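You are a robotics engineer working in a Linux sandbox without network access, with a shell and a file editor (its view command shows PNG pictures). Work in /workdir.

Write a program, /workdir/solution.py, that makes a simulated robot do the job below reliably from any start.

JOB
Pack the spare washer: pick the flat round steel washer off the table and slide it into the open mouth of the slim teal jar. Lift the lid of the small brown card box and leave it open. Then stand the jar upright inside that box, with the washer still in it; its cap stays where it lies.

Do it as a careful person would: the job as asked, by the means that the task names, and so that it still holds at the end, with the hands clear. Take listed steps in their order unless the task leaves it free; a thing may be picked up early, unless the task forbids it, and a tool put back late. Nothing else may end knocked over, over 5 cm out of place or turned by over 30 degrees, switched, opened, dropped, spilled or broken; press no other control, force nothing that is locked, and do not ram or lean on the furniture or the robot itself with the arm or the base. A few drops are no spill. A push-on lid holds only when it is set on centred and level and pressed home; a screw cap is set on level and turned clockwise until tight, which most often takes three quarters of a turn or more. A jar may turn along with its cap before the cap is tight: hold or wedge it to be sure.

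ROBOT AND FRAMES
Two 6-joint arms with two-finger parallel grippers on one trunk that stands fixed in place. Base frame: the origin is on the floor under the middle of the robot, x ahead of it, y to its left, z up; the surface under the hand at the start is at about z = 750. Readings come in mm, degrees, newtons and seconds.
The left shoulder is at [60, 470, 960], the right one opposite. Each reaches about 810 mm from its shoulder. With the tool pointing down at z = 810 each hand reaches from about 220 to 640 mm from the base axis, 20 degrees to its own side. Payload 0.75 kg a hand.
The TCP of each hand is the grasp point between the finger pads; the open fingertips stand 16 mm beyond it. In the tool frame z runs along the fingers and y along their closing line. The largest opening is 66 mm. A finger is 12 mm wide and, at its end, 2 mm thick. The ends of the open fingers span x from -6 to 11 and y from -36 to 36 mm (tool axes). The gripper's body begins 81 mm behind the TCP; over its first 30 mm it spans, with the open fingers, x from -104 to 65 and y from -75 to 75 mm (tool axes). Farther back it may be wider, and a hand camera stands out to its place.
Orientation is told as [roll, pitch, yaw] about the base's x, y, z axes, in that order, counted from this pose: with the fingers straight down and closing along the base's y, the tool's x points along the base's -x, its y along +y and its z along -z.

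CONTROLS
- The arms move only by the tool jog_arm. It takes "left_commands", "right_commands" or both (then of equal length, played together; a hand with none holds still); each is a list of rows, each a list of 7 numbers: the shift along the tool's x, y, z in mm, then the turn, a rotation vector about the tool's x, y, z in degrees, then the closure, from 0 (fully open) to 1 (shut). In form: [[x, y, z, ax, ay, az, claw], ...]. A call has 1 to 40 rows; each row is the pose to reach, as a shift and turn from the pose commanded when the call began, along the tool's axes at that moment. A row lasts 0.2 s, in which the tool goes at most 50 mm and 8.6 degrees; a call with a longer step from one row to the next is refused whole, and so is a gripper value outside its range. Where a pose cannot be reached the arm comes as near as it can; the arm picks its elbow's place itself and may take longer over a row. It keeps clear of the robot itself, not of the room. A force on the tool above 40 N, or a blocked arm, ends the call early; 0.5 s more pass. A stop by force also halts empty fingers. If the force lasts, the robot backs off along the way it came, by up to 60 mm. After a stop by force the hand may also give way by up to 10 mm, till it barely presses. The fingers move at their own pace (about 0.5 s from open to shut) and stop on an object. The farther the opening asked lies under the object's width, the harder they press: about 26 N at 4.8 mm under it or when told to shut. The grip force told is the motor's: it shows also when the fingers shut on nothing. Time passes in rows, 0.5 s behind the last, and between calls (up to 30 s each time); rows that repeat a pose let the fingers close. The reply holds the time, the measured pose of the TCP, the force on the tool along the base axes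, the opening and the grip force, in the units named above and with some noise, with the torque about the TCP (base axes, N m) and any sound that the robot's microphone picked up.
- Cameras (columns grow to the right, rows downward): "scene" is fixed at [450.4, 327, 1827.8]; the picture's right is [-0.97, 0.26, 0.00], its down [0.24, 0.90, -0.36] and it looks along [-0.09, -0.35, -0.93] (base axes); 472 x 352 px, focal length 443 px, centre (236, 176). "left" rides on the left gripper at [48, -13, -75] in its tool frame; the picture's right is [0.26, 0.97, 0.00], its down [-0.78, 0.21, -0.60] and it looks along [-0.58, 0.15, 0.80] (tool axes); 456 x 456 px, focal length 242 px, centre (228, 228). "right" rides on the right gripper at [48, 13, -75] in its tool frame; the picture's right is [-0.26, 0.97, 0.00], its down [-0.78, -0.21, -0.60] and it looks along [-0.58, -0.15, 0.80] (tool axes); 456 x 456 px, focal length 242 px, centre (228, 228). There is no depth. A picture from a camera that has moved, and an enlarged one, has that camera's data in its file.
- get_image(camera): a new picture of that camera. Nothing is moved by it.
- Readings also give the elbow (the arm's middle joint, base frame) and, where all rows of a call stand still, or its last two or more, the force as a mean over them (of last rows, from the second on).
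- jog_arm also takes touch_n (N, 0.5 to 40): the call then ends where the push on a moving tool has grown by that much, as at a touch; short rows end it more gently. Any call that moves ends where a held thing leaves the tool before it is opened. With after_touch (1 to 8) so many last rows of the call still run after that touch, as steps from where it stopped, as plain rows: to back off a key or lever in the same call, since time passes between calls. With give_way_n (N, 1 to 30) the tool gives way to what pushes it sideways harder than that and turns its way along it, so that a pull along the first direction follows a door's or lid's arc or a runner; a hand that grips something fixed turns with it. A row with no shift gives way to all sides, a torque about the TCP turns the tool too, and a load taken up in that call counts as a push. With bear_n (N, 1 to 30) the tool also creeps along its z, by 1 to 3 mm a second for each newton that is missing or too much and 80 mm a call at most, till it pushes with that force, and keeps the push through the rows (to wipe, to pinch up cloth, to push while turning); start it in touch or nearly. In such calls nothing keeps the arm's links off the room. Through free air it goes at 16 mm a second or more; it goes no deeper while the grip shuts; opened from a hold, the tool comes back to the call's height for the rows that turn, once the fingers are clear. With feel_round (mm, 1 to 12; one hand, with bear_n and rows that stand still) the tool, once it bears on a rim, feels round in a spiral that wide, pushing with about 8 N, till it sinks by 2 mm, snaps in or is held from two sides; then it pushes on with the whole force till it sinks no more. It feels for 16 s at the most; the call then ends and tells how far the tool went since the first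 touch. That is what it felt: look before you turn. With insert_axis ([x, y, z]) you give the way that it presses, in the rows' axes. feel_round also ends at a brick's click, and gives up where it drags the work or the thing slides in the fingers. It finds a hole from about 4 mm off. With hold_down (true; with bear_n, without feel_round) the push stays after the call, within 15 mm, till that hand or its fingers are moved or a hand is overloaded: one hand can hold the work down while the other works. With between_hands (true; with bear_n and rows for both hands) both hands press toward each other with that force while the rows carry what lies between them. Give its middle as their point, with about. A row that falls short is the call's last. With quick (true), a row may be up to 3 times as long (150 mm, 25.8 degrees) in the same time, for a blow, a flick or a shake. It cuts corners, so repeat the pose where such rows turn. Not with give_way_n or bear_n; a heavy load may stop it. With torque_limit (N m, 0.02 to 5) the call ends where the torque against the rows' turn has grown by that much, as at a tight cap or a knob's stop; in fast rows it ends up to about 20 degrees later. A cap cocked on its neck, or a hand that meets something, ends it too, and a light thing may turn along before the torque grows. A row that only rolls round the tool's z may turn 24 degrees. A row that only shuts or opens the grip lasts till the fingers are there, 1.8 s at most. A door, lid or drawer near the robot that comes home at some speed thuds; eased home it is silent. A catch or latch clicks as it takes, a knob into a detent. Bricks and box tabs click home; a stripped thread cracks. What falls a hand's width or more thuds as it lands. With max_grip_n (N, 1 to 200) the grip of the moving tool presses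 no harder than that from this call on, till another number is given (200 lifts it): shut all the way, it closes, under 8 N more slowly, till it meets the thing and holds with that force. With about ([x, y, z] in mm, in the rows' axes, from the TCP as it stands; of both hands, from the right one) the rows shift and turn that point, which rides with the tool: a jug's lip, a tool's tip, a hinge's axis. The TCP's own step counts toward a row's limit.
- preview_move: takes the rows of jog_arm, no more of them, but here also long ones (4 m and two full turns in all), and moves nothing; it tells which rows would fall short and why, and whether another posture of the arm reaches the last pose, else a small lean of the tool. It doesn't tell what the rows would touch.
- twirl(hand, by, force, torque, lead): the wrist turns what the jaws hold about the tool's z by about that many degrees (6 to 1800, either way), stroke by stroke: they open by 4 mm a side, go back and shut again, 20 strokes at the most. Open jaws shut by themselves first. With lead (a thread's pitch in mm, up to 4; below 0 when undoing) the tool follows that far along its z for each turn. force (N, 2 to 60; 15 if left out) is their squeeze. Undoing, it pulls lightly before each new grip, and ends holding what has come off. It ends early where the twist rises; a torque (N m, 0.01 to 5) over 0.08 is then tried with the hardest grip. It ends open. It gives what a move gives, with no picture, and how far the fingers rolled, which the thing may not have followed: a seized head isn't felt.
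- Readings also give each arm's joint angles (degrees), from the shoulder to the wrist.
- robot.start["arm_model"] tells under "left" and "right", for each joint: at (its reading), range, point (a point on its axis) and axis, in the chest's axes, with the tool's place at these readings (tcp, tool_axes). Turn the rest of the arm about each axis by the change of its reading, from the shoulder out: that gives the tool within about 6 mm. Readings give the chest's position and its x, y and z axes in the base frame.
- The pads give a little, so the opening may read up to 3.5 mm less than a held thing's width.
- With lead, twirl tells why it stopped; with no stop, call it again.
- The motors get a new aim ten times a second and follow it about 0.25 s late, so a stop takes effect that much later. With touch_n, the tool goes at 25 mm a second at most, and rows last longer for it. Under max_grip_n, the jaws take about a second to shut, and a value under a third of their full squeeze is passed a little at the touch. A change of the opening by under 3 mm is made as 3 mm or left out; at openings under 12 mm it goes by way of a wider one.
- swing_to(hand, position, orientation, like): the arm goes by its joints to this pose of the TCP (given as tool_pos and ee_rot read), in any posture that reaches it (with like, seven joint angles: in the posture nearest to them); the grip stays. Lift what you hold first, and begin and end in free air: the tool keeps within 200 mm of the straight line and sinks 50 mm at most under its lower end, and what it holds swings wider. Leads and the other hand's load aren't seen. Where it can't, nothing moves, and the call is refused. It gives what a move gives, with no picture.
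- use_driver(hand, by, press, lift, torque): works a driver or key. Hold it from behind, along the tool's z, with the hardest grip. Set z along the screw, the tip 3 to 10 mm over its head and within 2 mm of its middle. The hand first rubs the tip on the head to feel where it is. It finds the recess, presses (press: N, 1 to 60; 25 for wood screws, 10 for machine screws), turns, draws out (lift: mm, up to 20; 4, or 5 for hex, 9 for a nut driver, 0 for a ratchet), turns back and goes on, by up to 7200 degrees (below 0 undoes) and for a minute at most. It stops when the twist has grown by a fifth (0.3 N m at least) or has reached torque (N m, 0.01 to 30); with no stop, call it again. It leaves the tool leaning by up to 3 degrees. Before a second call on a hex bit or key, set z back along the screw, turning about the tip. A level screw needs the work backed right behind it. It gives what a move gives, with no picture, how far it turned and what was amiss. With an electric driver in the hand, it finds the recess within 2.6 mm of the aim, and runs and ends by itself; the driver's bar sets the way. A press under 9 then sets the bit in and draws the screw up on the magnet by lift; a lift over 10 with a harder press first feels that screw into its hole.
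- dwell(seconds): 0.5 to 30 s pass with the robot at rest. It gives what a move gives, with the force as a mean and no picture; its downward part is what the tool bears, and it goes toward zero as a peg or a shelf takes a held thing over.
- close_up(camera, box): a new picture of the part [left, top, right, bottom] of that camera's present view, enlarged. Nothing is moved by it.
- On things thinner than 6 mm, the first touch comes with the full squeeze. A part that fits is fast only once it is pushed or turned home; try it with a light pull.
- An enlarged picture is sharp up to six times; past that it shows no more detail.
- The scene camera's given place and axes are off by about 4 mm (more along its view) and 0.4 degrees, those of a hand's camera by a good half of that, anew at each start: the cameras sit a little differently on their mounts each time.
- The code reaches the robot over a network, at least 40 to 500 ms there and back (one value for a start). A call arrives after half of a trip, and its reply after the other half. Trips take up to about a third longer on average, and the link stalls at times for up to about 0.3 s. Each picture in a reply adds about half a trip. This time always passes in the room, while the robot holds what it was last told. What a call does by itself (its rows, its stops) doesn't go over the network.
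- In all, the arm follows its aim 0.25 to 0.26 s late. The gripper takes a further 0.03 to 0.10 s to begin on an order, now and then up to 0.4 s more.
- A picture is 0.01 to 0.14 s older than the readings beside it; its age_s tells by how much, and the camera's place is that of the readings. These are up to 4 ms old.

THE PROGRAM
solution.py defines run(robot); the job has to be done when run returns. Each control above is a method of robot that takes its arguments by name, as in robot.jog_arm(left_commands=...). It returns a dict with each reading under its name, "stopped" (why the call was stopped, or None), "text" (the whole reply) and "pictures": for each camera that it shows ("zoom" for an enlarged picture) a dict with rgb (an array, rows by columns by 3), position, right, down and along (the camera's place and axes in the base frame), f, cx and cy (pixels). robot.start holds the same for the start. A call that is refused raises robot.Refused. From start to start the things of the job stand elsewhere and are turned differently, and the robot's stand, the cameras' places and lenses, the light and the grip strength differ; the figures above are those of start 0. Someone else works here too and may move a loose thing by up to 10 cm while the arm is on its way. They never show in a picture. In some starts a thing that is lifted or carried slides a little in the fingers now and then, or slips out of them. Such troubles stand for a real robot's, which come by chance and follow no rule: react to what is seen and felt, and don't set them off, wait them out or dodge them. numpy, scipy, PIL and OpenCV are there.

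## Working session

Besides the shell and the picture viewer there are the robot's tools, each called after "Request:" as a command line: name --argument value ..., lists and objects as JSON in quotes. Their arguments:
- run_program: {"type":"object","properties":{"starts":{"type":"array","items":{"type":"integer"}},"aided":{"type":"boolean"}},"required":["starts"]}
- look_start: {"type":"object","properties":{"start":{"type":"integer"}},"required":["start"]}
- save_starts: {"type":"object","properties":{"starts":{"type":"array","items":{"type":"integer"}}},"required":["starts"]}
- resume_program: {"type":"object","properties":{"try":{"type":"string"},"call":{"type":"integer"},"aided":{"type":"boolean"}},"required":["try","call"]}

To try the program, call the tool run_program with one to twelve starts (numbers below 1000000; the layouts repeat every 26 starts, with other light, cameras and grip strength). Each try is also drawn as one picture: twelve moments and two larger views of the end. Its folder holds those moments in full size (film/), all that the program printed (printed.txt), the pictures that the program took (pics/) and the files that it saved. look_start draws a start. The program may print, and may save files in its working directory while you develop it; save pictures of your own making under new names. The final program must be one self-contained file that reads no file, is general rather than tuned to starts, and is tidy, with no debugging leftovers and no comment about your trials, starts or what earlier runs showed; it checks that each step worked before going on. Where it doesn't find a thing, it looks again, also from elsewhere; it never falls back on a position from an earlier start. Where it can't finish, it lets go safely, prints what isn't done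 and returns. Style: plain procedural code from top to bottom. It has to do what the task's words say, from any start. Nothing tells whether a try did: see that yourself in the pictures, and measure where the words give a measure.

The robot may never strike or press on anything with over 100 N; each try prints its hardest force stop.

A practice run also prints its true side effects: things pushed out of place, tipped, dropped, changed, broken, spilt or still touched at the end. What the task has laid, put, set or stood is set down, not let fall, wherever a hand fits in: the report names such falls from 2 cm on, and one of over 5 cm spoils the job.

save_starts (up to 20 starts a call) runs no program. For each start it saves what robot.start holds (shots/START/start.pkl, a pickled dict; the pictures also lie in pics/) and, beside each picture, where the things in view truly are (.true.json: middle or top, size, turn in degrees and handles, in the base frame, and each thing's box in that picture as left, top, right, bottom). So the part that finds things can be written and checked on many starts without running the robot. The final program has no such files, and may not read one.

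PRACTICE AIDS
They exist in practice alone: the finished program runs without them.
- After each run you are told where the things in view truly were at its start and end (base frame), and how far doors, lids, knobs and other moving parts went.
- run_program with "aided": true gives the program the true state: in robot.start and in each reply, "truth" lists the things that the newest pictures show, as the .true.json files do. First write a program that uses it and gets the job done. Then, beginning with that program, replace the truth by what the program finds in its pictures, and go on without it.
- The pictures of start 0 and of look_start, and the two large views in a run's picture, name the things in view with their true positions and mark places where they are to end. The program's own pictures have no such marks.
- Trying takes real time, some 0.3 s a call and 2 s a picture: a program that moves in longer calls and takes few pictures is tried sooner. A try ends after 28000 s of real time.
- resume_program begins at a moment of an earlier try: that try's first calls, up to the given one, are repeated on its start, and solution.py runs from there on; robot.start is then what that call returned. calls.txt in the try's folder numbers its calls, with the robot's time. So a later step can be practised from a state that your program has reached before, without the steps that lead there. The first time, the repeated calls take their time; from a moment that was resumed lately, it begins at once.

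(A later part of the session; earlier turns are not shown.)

View /tmp/m.png

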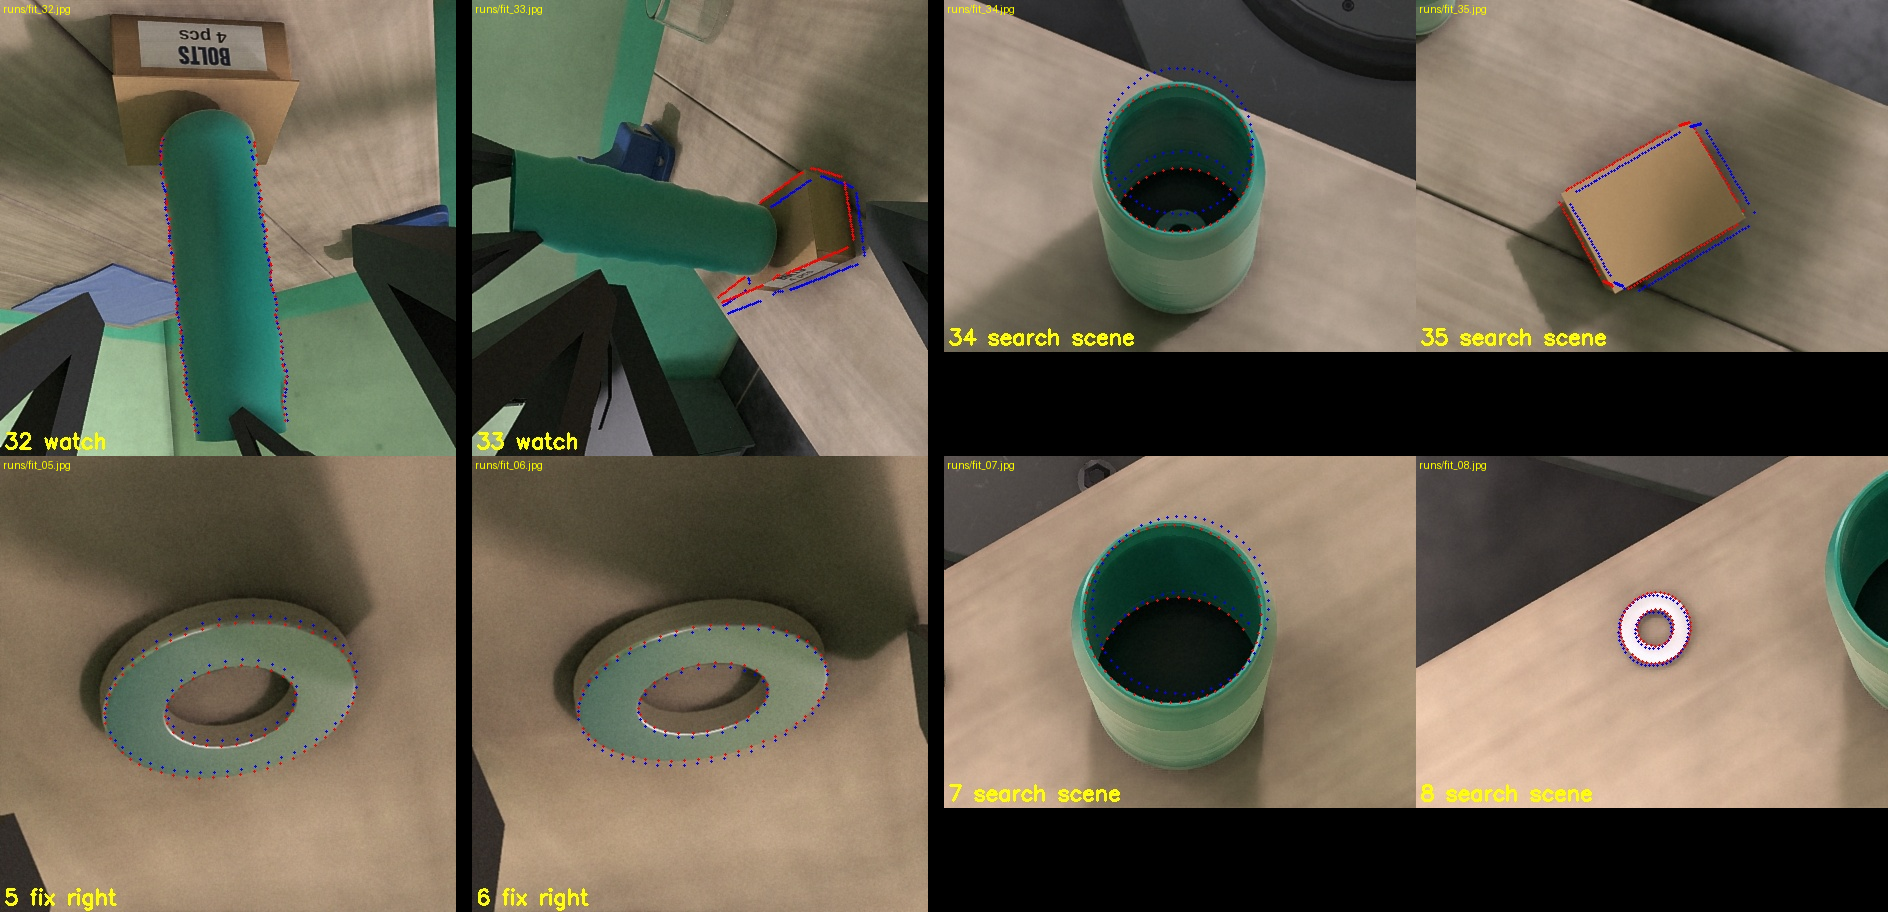

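```bash
cd /workdir; wc -l src/*.py; cat src/a_head.py src/b_vision.py
```

```text
  120 src/a_head.py
  317 src/b_vision.py
  365 src/c_arm.py
  235 src/d_look.py
  108 src/e_washer.py
  145 src/f_lid.py
  268 src/g_jar.py
   54 src/h_run.py
   61 src/z_dev.py
 1673 total
"""Pack the spare washer: washer into the jar, box lid up, jar into the box.

Lengths are in mm, angles in degrees.  A pose is a pair (position, rotation matrix);
that of the box has the lid's angle as a third item.
The arms' readings are some degrees off, so every fine move follows a look with a hand
camera, in which the outline of a thing of known shape tells where the hand really is.
"""
from itertools import islice, product

import cv2
import numpy as np
from scipy.spatial.transform import Rotation

TABLE = 750.0
UP = np.array([0.0, 0.0, 1.0])
WORK_AREA = ((150.0, 850.0), (-480.0, 520.0))
CLUTTER_H = 120.0  # the height kept free for what stands to the left of the work area

# The things, each in a frame at the middle of its foot.  The box's front is its +x.
WASHER_R, WASHER_HOLE_R, WASHER_H = 12.0, 6.25, 2.5
JAR_R, JAR_H, FOOT_R, NECK_R, MOUTH_R = 32.0, 195.0, 31.0, 27.8, 26.4
SHOULDER_H, NECK_H, RIB_PITCH, RIB_DEPTH, FLOOR_R, FLOOR_H = 165.8, 179.4, 24.4, 1.35, 30.2, 4.0
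BOX_X, BOX_Y, BOX_H, CARD = 36.0, 56.0, 50.0, 1.5
LID_LENGTH, LID_OPEN = 80.0, 130.0

# The open +y finger in the tool frame: the corners of its outline as its camera sees it.
FINGER_OUTLINE = np.array([[-21.8, 38.4, -44.2], [-1.6, 33.3, 16.0], [8.7, 33.4, 16.0], [14.2, 45.8, -11.7]])
FINGER_ROOT = np.array([[-27.0, 39.0, -62.0], [25.0, 39.0, -62.0], [24.0, 68.0, -62.0], [-20.0, 68.0, -62.0]])
TIP_X, TIP_Z, FULL_OPENING = 3.5, 16.0, 66.0

# The arm: link lengths, and the ranges of waist, shoulder, elbow, forearm, wrist and roll.
SIDE = {"left": -1.0, "right": 1.0}
UPPER_ARM, ELBOW_OFFSET, FOREARM, WRIST_TO_TCP = 300.0, 59.55, 300.0, 199.8
JOINT_LOW = np.array([-175.0, -104.0, 2.0, -175.0, -105.0, -175.0])
JOINT_HIGH = np.array([175.0, 70.0, 178.0, 175.0, 126.0, 175.0])
PARKED = np.array([0.0, -20.0, 90.0, 0.0, 95.0, 0.0])
TOOL_DOWN = np.diag([-1.0, 1.0, -1.0])
MISS_WEIGHTS = np.array([1.0, 1.0, 0.4])


class Trouble(Exception):
    """A step that cannot be finished."""


# ---------------------------------------------------------------- geometry

def unit(v):
    return v / np.linalg.norm(v, axis=-1, keepdims=True)


def turn(vector):
    """The rotation matrix of a rotation vector."""
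    return cv2.Rodrigues(np.radians(np.asarray(vector, float)))[0]


def turn_vector(rotation):
    return Rotation.from_matrix(rotation).as_rotvec(degrees=True)


def rot_x(angle):
    return turn([angle, 0, 0])


def rot_y(angle):
    return turn([0, angle, 0])


def rot_z(angle):
    return turn([0, 0, angle])


def heading(v):
    return np.degrees(np.arctan2(v[1], v[0]))


def tilt_of(rotation):
    return np.degrees(np.arccos(np.clip(rotation[2, 2], -1, 1)))


def frame_along(direction):
    """Some rotation whose z axis has this direction."""
    across = unit(np.cross([0.3, 0.5, 0.8], direction))
    return np.stack([across, np.cross(unit(direction), across), unit(direction)], 1)


def placed(pose, points):
    """Points of a thing's own frame in the base frame."""
    return pose[0] + np.asarray(points, float) @ pose[1].T


def seen_from(pose, points):
    """Points of the base frame in a thing's own frame."""
    return (np.asarray(points, float) - pose[0]) @ pose[1]


def on_table(xy, yaw=0.0):
    return np.array([xy[0], xy[1], TABLE]), rot_z(yaw)


def circle(radius, z, angles):
    """Points of a level circle, and its tangents."""
    c, s = np.cos(np.radians(angles)), np.sin(np.radians(angles))
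    return np.stack([radius * c, radius * s, z + 0 * c], 1), np.stack([-s, c, 0 * c], 1)


def block(x0, x1, y0, y1, z0, z1):
    return np.array([[x, y, z] for x in (x0, x1) for y in (y0, y1) for z in (z0, z1)], float)


def lid_point(along, across, above, angle):
    """A point of the lid, measured from its hinge, in the box's frame."""
    return np.array([-BOX_X, 0.0, BOX_H]) + rot_y(-angle) @ [along, across, above]


def box_parts(lid_angle):
    """The corners of the box's body and of its lid."""
    lid = [lid_point(*corner, lid_angle) for corner in block(0, LID_LENGTH, -BOX_Y, BOX_Y, 0, CARD)]
    return [block(-BOX_X, BOX_X, -BOX_Y, BOX_Y, 0, BOX_H), np.array(lid)]


# ---------------------------------------------------------------- pictures

LIGHT, WARM, TEAL = np.eye(3)
COLOURS_TO_MAPS = np.array([[1 / 3, 1, -1], [1 / 3, 0, 1], [1 / 3, -1, 0]], np.float32)


def make_view(picture, eye=None, axes=None):
    """A picture as three maps (lightness, red over blue, green over red) with its camera."""
    colours = cv2.GaussianBlur(picture["rgb"].astype(np.float32), (0, 0), 0.8) + 8
    return {
        "colours": colours,
        "maps": np.log(colours) @ COLOURS_TO_MAPS,
        "eye": np.array(picture["position"], float) if eye is None else eye,
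        "axes": np.array([picture[k] for k in ("right", "down", "along")], float) if axes is None else axes,
        "f": picture["f"],
        "centre": np.array([picture["cx"], picture["cy"]], float),
        "hidden": np.zeros(colours.shape[:2], np.uint8),
    }


def project(view, points):
    local = (np.asarray(points, float) - view["eye"]) @ view["axes"].T
    return view["centre"] + view["f"] * local[..., :2] / np.maximum(local[..., 2:], 1.0)


def sample(image, pixels):
    """An image's values at an array of pixels that has two leading axes."""
    grid = np.clip(pixels - 0.5, -10, 5000).astype(np.float32)
    return cv2.remap(image, grid, None, cv2.INTER_LINEAR, borderMode=cv2.BORDER_REPLICATE)


def in_sight(view, pixels):
    height, width = view["hidden"].shape
    inside = ((pixels > 2) & (pixels < [width - 2, height - 2])).all(-1)
    index = np.clip(pixels, 0, [width - 1, height - 1]).astype(int)
    return inside & (view["hidden"][index[..., 1], index[..., 0]] == 0)


def hide(view, points, margin=3):
    """Marks the part of a view that a convex body with these corners covers."""
    hull = cv2.convexHull(np.clip(project(view, points), -20000, 20000).astype(np.int32))
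    cv2.fillConvexPoly(view["hidden"], hull, 1)
    cv2.polylines(view["hidden"], [hull], True, 1, 2 * margin)


# ---------------------------------------------------------------- outlines
# An outline function takes the eye, in the thing's frame, and gives a list of edges:
# (points, tangents, contrast).  Seen from the eye the thing lies to the left of the
# tangents, and its colour exceeds that on the other side by the mix of maps in contrast.

def straight_edge(a, b, contrast, spacing=3.0):
    count = max(2, int(np.linalg.norm(b - a) / spacing))
    return a + np.outer(np.linspace(0.08, 0.92, count), b - a), np.tile(unit(b - a), (count, 1)), contrast


def convex_outline(parts, eye, contrast):
    """The outline of a union of convex bodies."""
    view = {"eye": eye, "axes": frame_along(np.mean(np.concatenate(parts), 0) - eye).T, "f": 1000.0, "centre": 0.0}
    flat = [project(view, part).astype(np.float32) for part in parts]
    orders = [cv2.convexHull(points, clockwise=True, returnPoints=False).ravel() for points in flat]
    edges = []
    for i, (part, order) in enumerate(zip(parts, orders)):
        for a, b in zip(part[order], part[np.roll(order, -1)]):
            if np.linalg.norm(b - a) < 6:
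                continue
            points, tangents, _ = straight_edge(a, b, contrast)
            free = np.array([all(cv2.pointPolygonTest(flat[k][orders[k]], tuple(pixel), True) < (-1 if k < i else 1)
                                 for k in range(len(parts)) if k != i) for pixel in project(view, points)])
            edges.append((points[free], tangents[free], contrast))
    return edges


def box_outline(eye, lid_angle):
    """The box's outline without the open hinge, and without the foot of its front where the label blurs into that."""
    edges = []
    for points, tangents, contrast in convex_outline(box_parts(lid_angle), eye, 5.0 * WARM):
        x, y, z = points.T
        blurred = (x > BOX_X - 1) & (z < 1) & (abs(y) < 40) & (eye[0] < 0.7 * eye[2])
        hinge = (np.hypot(x + BOX_X, z - BOX_H) < 2) & (lid_angle > 60)
        edges.append((points[~blurred & ~hinge], tangents[~blurred & ~hinge], contrast))
    return edges


def washer_outline(eye):
    facing = heading(eye)
    near, far = facing + np.arange(-85, 86, 7.0), facing + np.arange(95, 266, 7.0)
    edges = [circle(WASHER_R, WASHER_H, far), circle(WASHER_R, WASHER_H, near)]
    for angles in (near, far):
        points, tangents = circle(WASHER_HOLE_R, WASHER_H, angles[::2])
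        edges.append((points, -tangents))
    return [(points, tangents, -5.0 * WARM) for points, tangents in edges]


def jar_radius(z):
    ribs = np.clip((SHOULDER_H - z) / RIB_PITCH, 0, 6)
    smooth = np.interp(z, [0, 8, SHOULDER_H, NECK_H], [FOOT_R, JAR_R, JAR_R, NECK_R])
    return smooth - RIB_DEPTH * np.sin(np.pi * ribs) ** 2


def jar_silhouette(eye):
    """The points where lines of sight graze the jar without passing through it, and their tangents."""
    distance, heights = max(np.hypot(eye[0], eye[1]), 1.0), np.arange(0.5, JAR_H, 0.5)
    radii = jar_radius(heights)
    slopes = np.gradient(radii, heights)
    cosines = (radii + slopes * (eye[2] - heights)) / distance
    grazed, found = abs(cosines) < 1, []
    for side in (-1, 1):
        angles = heading(eye) + side * np.degrees(np.arccos(cosines[grazed]))
        points, along = circle(radii[grazed], heights[grazed], angles)
        normals = np.column_stack([along[:, 1], -along[:, 0], -slopes[grazed]])
        found.append((points, unit(np.cross(normals, points - eye))))
    for z in (0.0, 8.0, SHOULDER_H, JAR_H):
        points, along = circle(jar_radius(z), z, np.arange(0, 360, 6.0))
        if abs(eye[2] - z) > 0.1 * distance:
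            found.append((points, np.sign(eye[2] - z) * along))
    points, tangents = (np.concatenate(part) for part in zip(*found))
    rays = points[:, None] + unit(points - eye)[:, None] * 7 * np.sinh(np.linspace(-4, 4, 60))[:, None]
    within = np.hypot(rays[..., 0], rays[..., 1]) < jar_radius(rays[..., 2]) - 0.12
    clear = np.flatnonzero(~(within & (abs(rays[..., 2] - JAR_H / 2) < JAR_H / 2)).any(1))
    apparent = unit(points[clear] - eye) * np.linalg.norm(eye - JAR_H / 2 * UP)
    spaced = clear[np.unique(np.round(apparent / 4), axis=0, return_index=True)[1]]
    return points[spaced], tangents[spaced]


def jar_outline(eye):
    """The jar's silhouette, its mouth and its black floor.  Seen from high above its sides mirror the table."""
    steepness = (eye[2] - JAR_H) / max(np.hypot(eye[0], eye[1]), 1.0)
    edges = [(*jar_silhouette(eye), 3.0 * TEAL)] if steepness < 3 or eye[2] < 2 * JAR_H else []
    if steepness > 0.1:
        points, tangents = circle(FLOOR_R, FLOOR_H, np.arange(0, 360, 7.5))
        at_mouth = points + (eye - points) * (JAR_H - FLOOR_H) / (eye[2] - FLOOR_H)
        seen = np.hypot(at_mouth[:, 0], at_mouth[:, 1]) < MOUTH_R - 3
        edges.append((points[seen], tangents[seen], -2.0 * LIGHT))
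        clear = 180 if steepness > 2.5 else 100
        edges.append((*circle(MOUTH_R, JAR_H, heading(eye) + np.arange(-clear, clear, 6.0)), -2.0 * LIGHT))
    return edges


def finger_outline(_eye):
    edges = []
    for corners in (FINGER_OUTLINE[::-1], FINGER_OUTLINE * [1, -1, 1]):
        edges += [straight_edge(a, b, -1.5 * LIGHT, min(2.0, np.linalg.norm(b - a) / 10))
                  for a, b in zip(corners, corners[1:])]
    return edges


# ---------------------------------------------------------------- fitting outlines to pictures

def outline_in_view(view, outline, pose):
    """An outline's points in the base frame, their pixels, outward normals and contrasts."""
    edges = outline(seen_from(pose, view["eye"]), *pose[2:])
    points = placed(pose, np.concatenate([edge[0] for edge in edges]))
    tangents = np.concatenate([edge[1] for edge in edges]) @ pose[1].T
    contrast = np.concatenate([np.tile(edge[2], (len(edge[0]), 1)) for edge in edges])
    pixels = project(view, points)
    run = unit(project(view, points + 0.1 * tangents) - pixels + 1e-9)
    return points, pixels, np.stack([-run[:, 1], run[:, 0]], 1), contrast


def best_shift(view, pixels, normals, contrast, reach, band):
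    """The shift of an outline in the picture that best parts the thing's colour from the rest."""
    maps = cv2.GaussianBlur(view["maps"], (0, 0), band / 2)
    steps = np.arange(-reach, reach + 1e-6, max(band / 2, reach / 20))
    shifts = np.stack(np.meshgrid(steps, steps), -1).reshape(-1, 1, 2)
    inner, outer = pixels - band * normals + shifts, pixels + band * normals + shifts
    step = ((sample(maps, inner) - sample(maps, outer)) * contrast).sum(-1)
    score = (np.clip(step, -0.5, 1.0) * in_sight(view, inner) * in_sight(view, outer)).mean(1)
    return shifts[np.argmax(score - 0.03 * (np.linalg.norm(shifts[:, 0], axis=1) / reach) ** 2), 0]


def nearest_edges(view, pixels, normals, contrast, reach):
    """How far along each normal the best edge lies, and whether it is a clear one."""
    half = int(max(2, reach / 2))
    offsets = np.arange(-2 * int(reach) - half, 2 * int(reach) + half + 1) / 2
    colours = sample(view["colours"], pixels[:, None] + normals[:, None] * offsets[:, None])
    profile = ((colours / colours.mean(1, keepdims=True)) @ COLOURS_TO_MAPS * contrast[:, None]).sum(-1)
    total = np.cumsum(profile, 1) - profile / 2
    step = (2 * total[:, half:-half] - total[:, :-2 * half] - total[:, 2 * half:]) / half
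    offsets = offsets[half:-half]
    rows = np.arange(len(pixels))
    best = np.clip(np.argmax(step * (1 - 0.3 * (offsets / reach) ** 2), 1), 1, len(offsets) - 2)
    before, peak, after = step[rows, best - 1], step[rows, best], step[rows, best + 1]
    found = offsets[best] + np.clip(0.25 * (before - after) / np.minimum(before - 2 * peak + after, -1e-9), -0.5, 0.5)
    return found, (peak > 0.1) & in_sight(view, pixels + normals * found[:, None])


def lid_swing(box, points):
    """How far these points of a box move when its lid opens by a degree."""
    from_hinge = seen_from(box, points) - [-BOX_X, 0, BOX_H]
    return np.radians(np.cross([0, -1, 0], from_hinge) * (from_hinge[:, 2:] > 0.01)) @ box[1].T


def align(views, outline, pose, pivot, spread, search=0.0, reach=10.0):
    """Moves a thing till its outline lies on the edges in the views.

    A box's pose has the lid's angle as a third item.  spread tells how far the pose may be
    off (3 shifts, 3 turns about the pivot, the lid), search how far in mm the thing is first
    looked for, and reach how far single edges may lie from there.
    Returns the pose and the share of the outline in sight that lies on an edge.
    """
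    spread = np.maximum(np.append(spread, 0.0)[:7], 1e-3)
    change, fitted, share = np.zeros(7), pose, 0.0
    for stage in ([None] if search else []) + [reach * part for part in (1.0, 0.6, 0.36, 0.22, 0.14, 0.14)]:
        lines, misses, windows, clear, visible = [], [], [], [], []
        for view in views:
            points, pixels, normals, contrast = outline_in_view(view, outline, fitted)
            scale = view["f"] / np.percentile(np.linalg.norm(points - view["eye"], axis=1), 35)
            window = max(2.5, (reach if stage is None else stage) * scale)
            if stage is None:
                miss = normals @ best_shift(view, pixels, normals, contrast, search * scale, max(1.5, window / 2))
                good = np.ones(len(miss), bool)
            else:
                miss, good = nearest_edges(view, pixels, normals, contrast, window)
                good &= in_sight(view, pixels)
            slope = np.stack([((project(view, points + 0.01 * axis) - pixels) * normals).sum(1) * 100
                              for axis in np.eye(3)], 1)
            lines.append(np.column_stack([slope, np.radians(np.cross(points - pivot - change[:3], slope)),
                                          (lid_swing(fitted, points) * slope).sum(1)]))
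            misses.append(miss)
            windows.append(np.full(len(miss), window))
            clear.append(good)
            visible.append(in_sight(view, pixels))
        lines, misses, windows, clear, visible = map(np.concatenate, (lines, misses, windows, clear, visible))
        step = np.zeros(7)
        for softness in (1.0, 0.5, 0.3, 0.2, 0.2):
            weights = clear / ((softness * windows) ** 2 + (misses - lines @ step) ** 2) / 8
            step = np.linalg.solve((lines.T * weights) @ lines + np.diag(spread ** -2),
                                   (lines.T * weights) @ misses - change / spread ** 2)
        change += step
        rotation = turn(change[3:6])
        fitted = (pivot + change[:3] + rotation @ (pose[0] - pivot), rotation @ pose[1],
                  *[round(lid_angle + change[6], 1) for lid_angle in pose[2:]])
        share = (clear & (abs(misses - lines @ step) < 0.55 * windows)).sum() / max(visible.sum(), 0.4 * len(visible))
    return fitted, share


# ---------------------------------------------------------------- finding things anywhere in a view

def work_grid(z, step):
    x, y = np.meshgrid(np.arange(*WORK_AREA[0], step), np.arange(*WORK_AREA[1], step), indexing="ij")
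    return np.stack([x, y, np.full_like(x, z)], -1)


def peaks(score, grid, least, apart, most=4):
    """The places of the highest separate peaks of a score over the work grid."""
    score, found = score.copy(), []
    while len(found) < most and score.max() > least:
        place = grid[np.unravel_index(np.argmax(score), score.shape)][:2]
        found.append(place)
        score[np.linalg.norm(grid[..., :2] - place, axis=-1) < apart] = -np.inf
    return found


def ring_samples(view, maps, grid, radius, count, z=0.0):
    """The maps on a ring round each place of the grid, and whether these points are in sight."""
    pixels = [project(view, grid + point) for point in circle(radius, z, np.arange(count) * 360 / count)[0]]
    return np.array([sample(maps, p) for p in pixels]), np.array([in_sight(view, p) for p in pixels])


def wood_colour(view):
    """The middle colour of the table's wood in a view."""
    pixels = project(view, work_grid(TABLE, 8.0))
    colours = sample(view["maps"], pixels)[in_sight(view, pixels)]
    if len(colours) < 10:
        return np.zeros(3)
    colours = colours[(colours[:, 0] >= np.percentile(colours[:, 0], 50))]
    return np.median(colours[colours[:, 2] <= np.percentile(colours[:, 2], 70)], 0)


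def washer_places(view):
    """Small rings that are greyer than the wood all round them."""
    grid, wood = work_grid(TABLE + WASHER_H, 2.0), wood_colour(view)
    metal, seen = ring_samples(view, view["maps"], grid, 9.0, 8)
    around, _ = ring_samples(view, view["maps"], grid, 18.0, 8)
    score = np.sort(around[..., 1] - metal[..., 1], 0)[1] - np.maximum(abs(metal[..., 2].mean(0)) - 0.2, 0)
    off_wood = abs(np.median(around, 0) - wood)
    on_wood = (off_wood[..., 0] < 1.0) & (off_wood[..., 1] < 0.2) & (off_wood[..., 2] < 0.2)
    return peaks(np.where(seen.all(0) & on_wood, score, -1), grid, 0.04, 30)


def washer_on_floor(view, jar):
    """Whether a ring that is lighter than the jar's black floor lies on it."""
    x, y = np.meshgrid(np.arange(-20.0, 21.0), np.arange(-20.0, 21.0))
    grid = placed(jar, np.stack([x, y, np.full_like(x, FLOOR_H + WASHER_H)], -1))
    light = cv2.GaussianBlur(view["maps"][..., 0], (0, 0), 2)
    metal, hole = (ring_samples(view, light, grid, radius, 12)[0] for radius in (9.0, 3.0))
    floor = np.median(hole[:, np.hypot(x, y) < 20])
    score = np.sort(metal, 0)[1] - np.maximum(hole.mean(0), floor)
    print("washer on floor", score.max(), floor)  # DEV
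    return score[np.hypot(x, y) < 20].max() > 0.08


def jar_places(view):
    """Tall teal columns with a dark mouth."""
    grid, wood = work_grid(TABLE, 4.0), wood_colour(view)
    teal = np.clip((view["maps"][..., 2] - wood[2] - 0.2) / 0.15, 0, 1).astype(np.float32)
    rings = [ring_samples(view, teal, grid, 20.0, 6, z) for z in (10.0, 70.0, 130.0, JAR_H)]
    filled = np.mean([values * seen + 0.4 * ~seen for values, seen in rings], (0, 1))
    beside = np.mean([np.sort(ring_samples(view, teal, grid, 42.0, 12, z)[0], 0)[:5] for z in (10.0, 100.0, JAR_H)], (0, 1))
    mouth, seen = ring_samples(view, view["maps"], grid, 14.0, 8, JAR_H)
    dark = np.clip(wood[0] - np.sort(mouth[..., 0], 0)[2] - 0.6, 0, 0.7)
    return peaks(np.where(seen.mean(0) > 0.5, filled - beside + 0.5 * dark, -1), grid, 0.85, 60)


def box_places(view):
    """Patches of the lid's size that are browner than the wood round them."""
    grid = work_grid(TABLE + BOX_H, 4.0)
    maps = cv2.GaussianBlur(view["maps"], (0, 0), 1.5)
    inner, seen = ring_samples(view, maps, grid, 26.0, 8)
    around, _ = ring_samples(view, maps, grid, 95.0, 12)
    wood = wood_colour(view)
    score = np.sort(inner[..., 1], 0)[2] - np.maximum(np.median(around[..., 1], 0), wood[1] - 0.05)
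    brown = (np.median(inner[..., 2], 0) < wood[2] + 0.05) & (np.median(inner[..., 0], 0) > wood[0] - 1.8)
    score = cv2.GaussianBlur(np.where(brown & (seen.mean(0) > 0.6), score, 0).astype(np.float32), (0, 0), 2.5)
    return peaks(score, grid, 0.08, 100)
```

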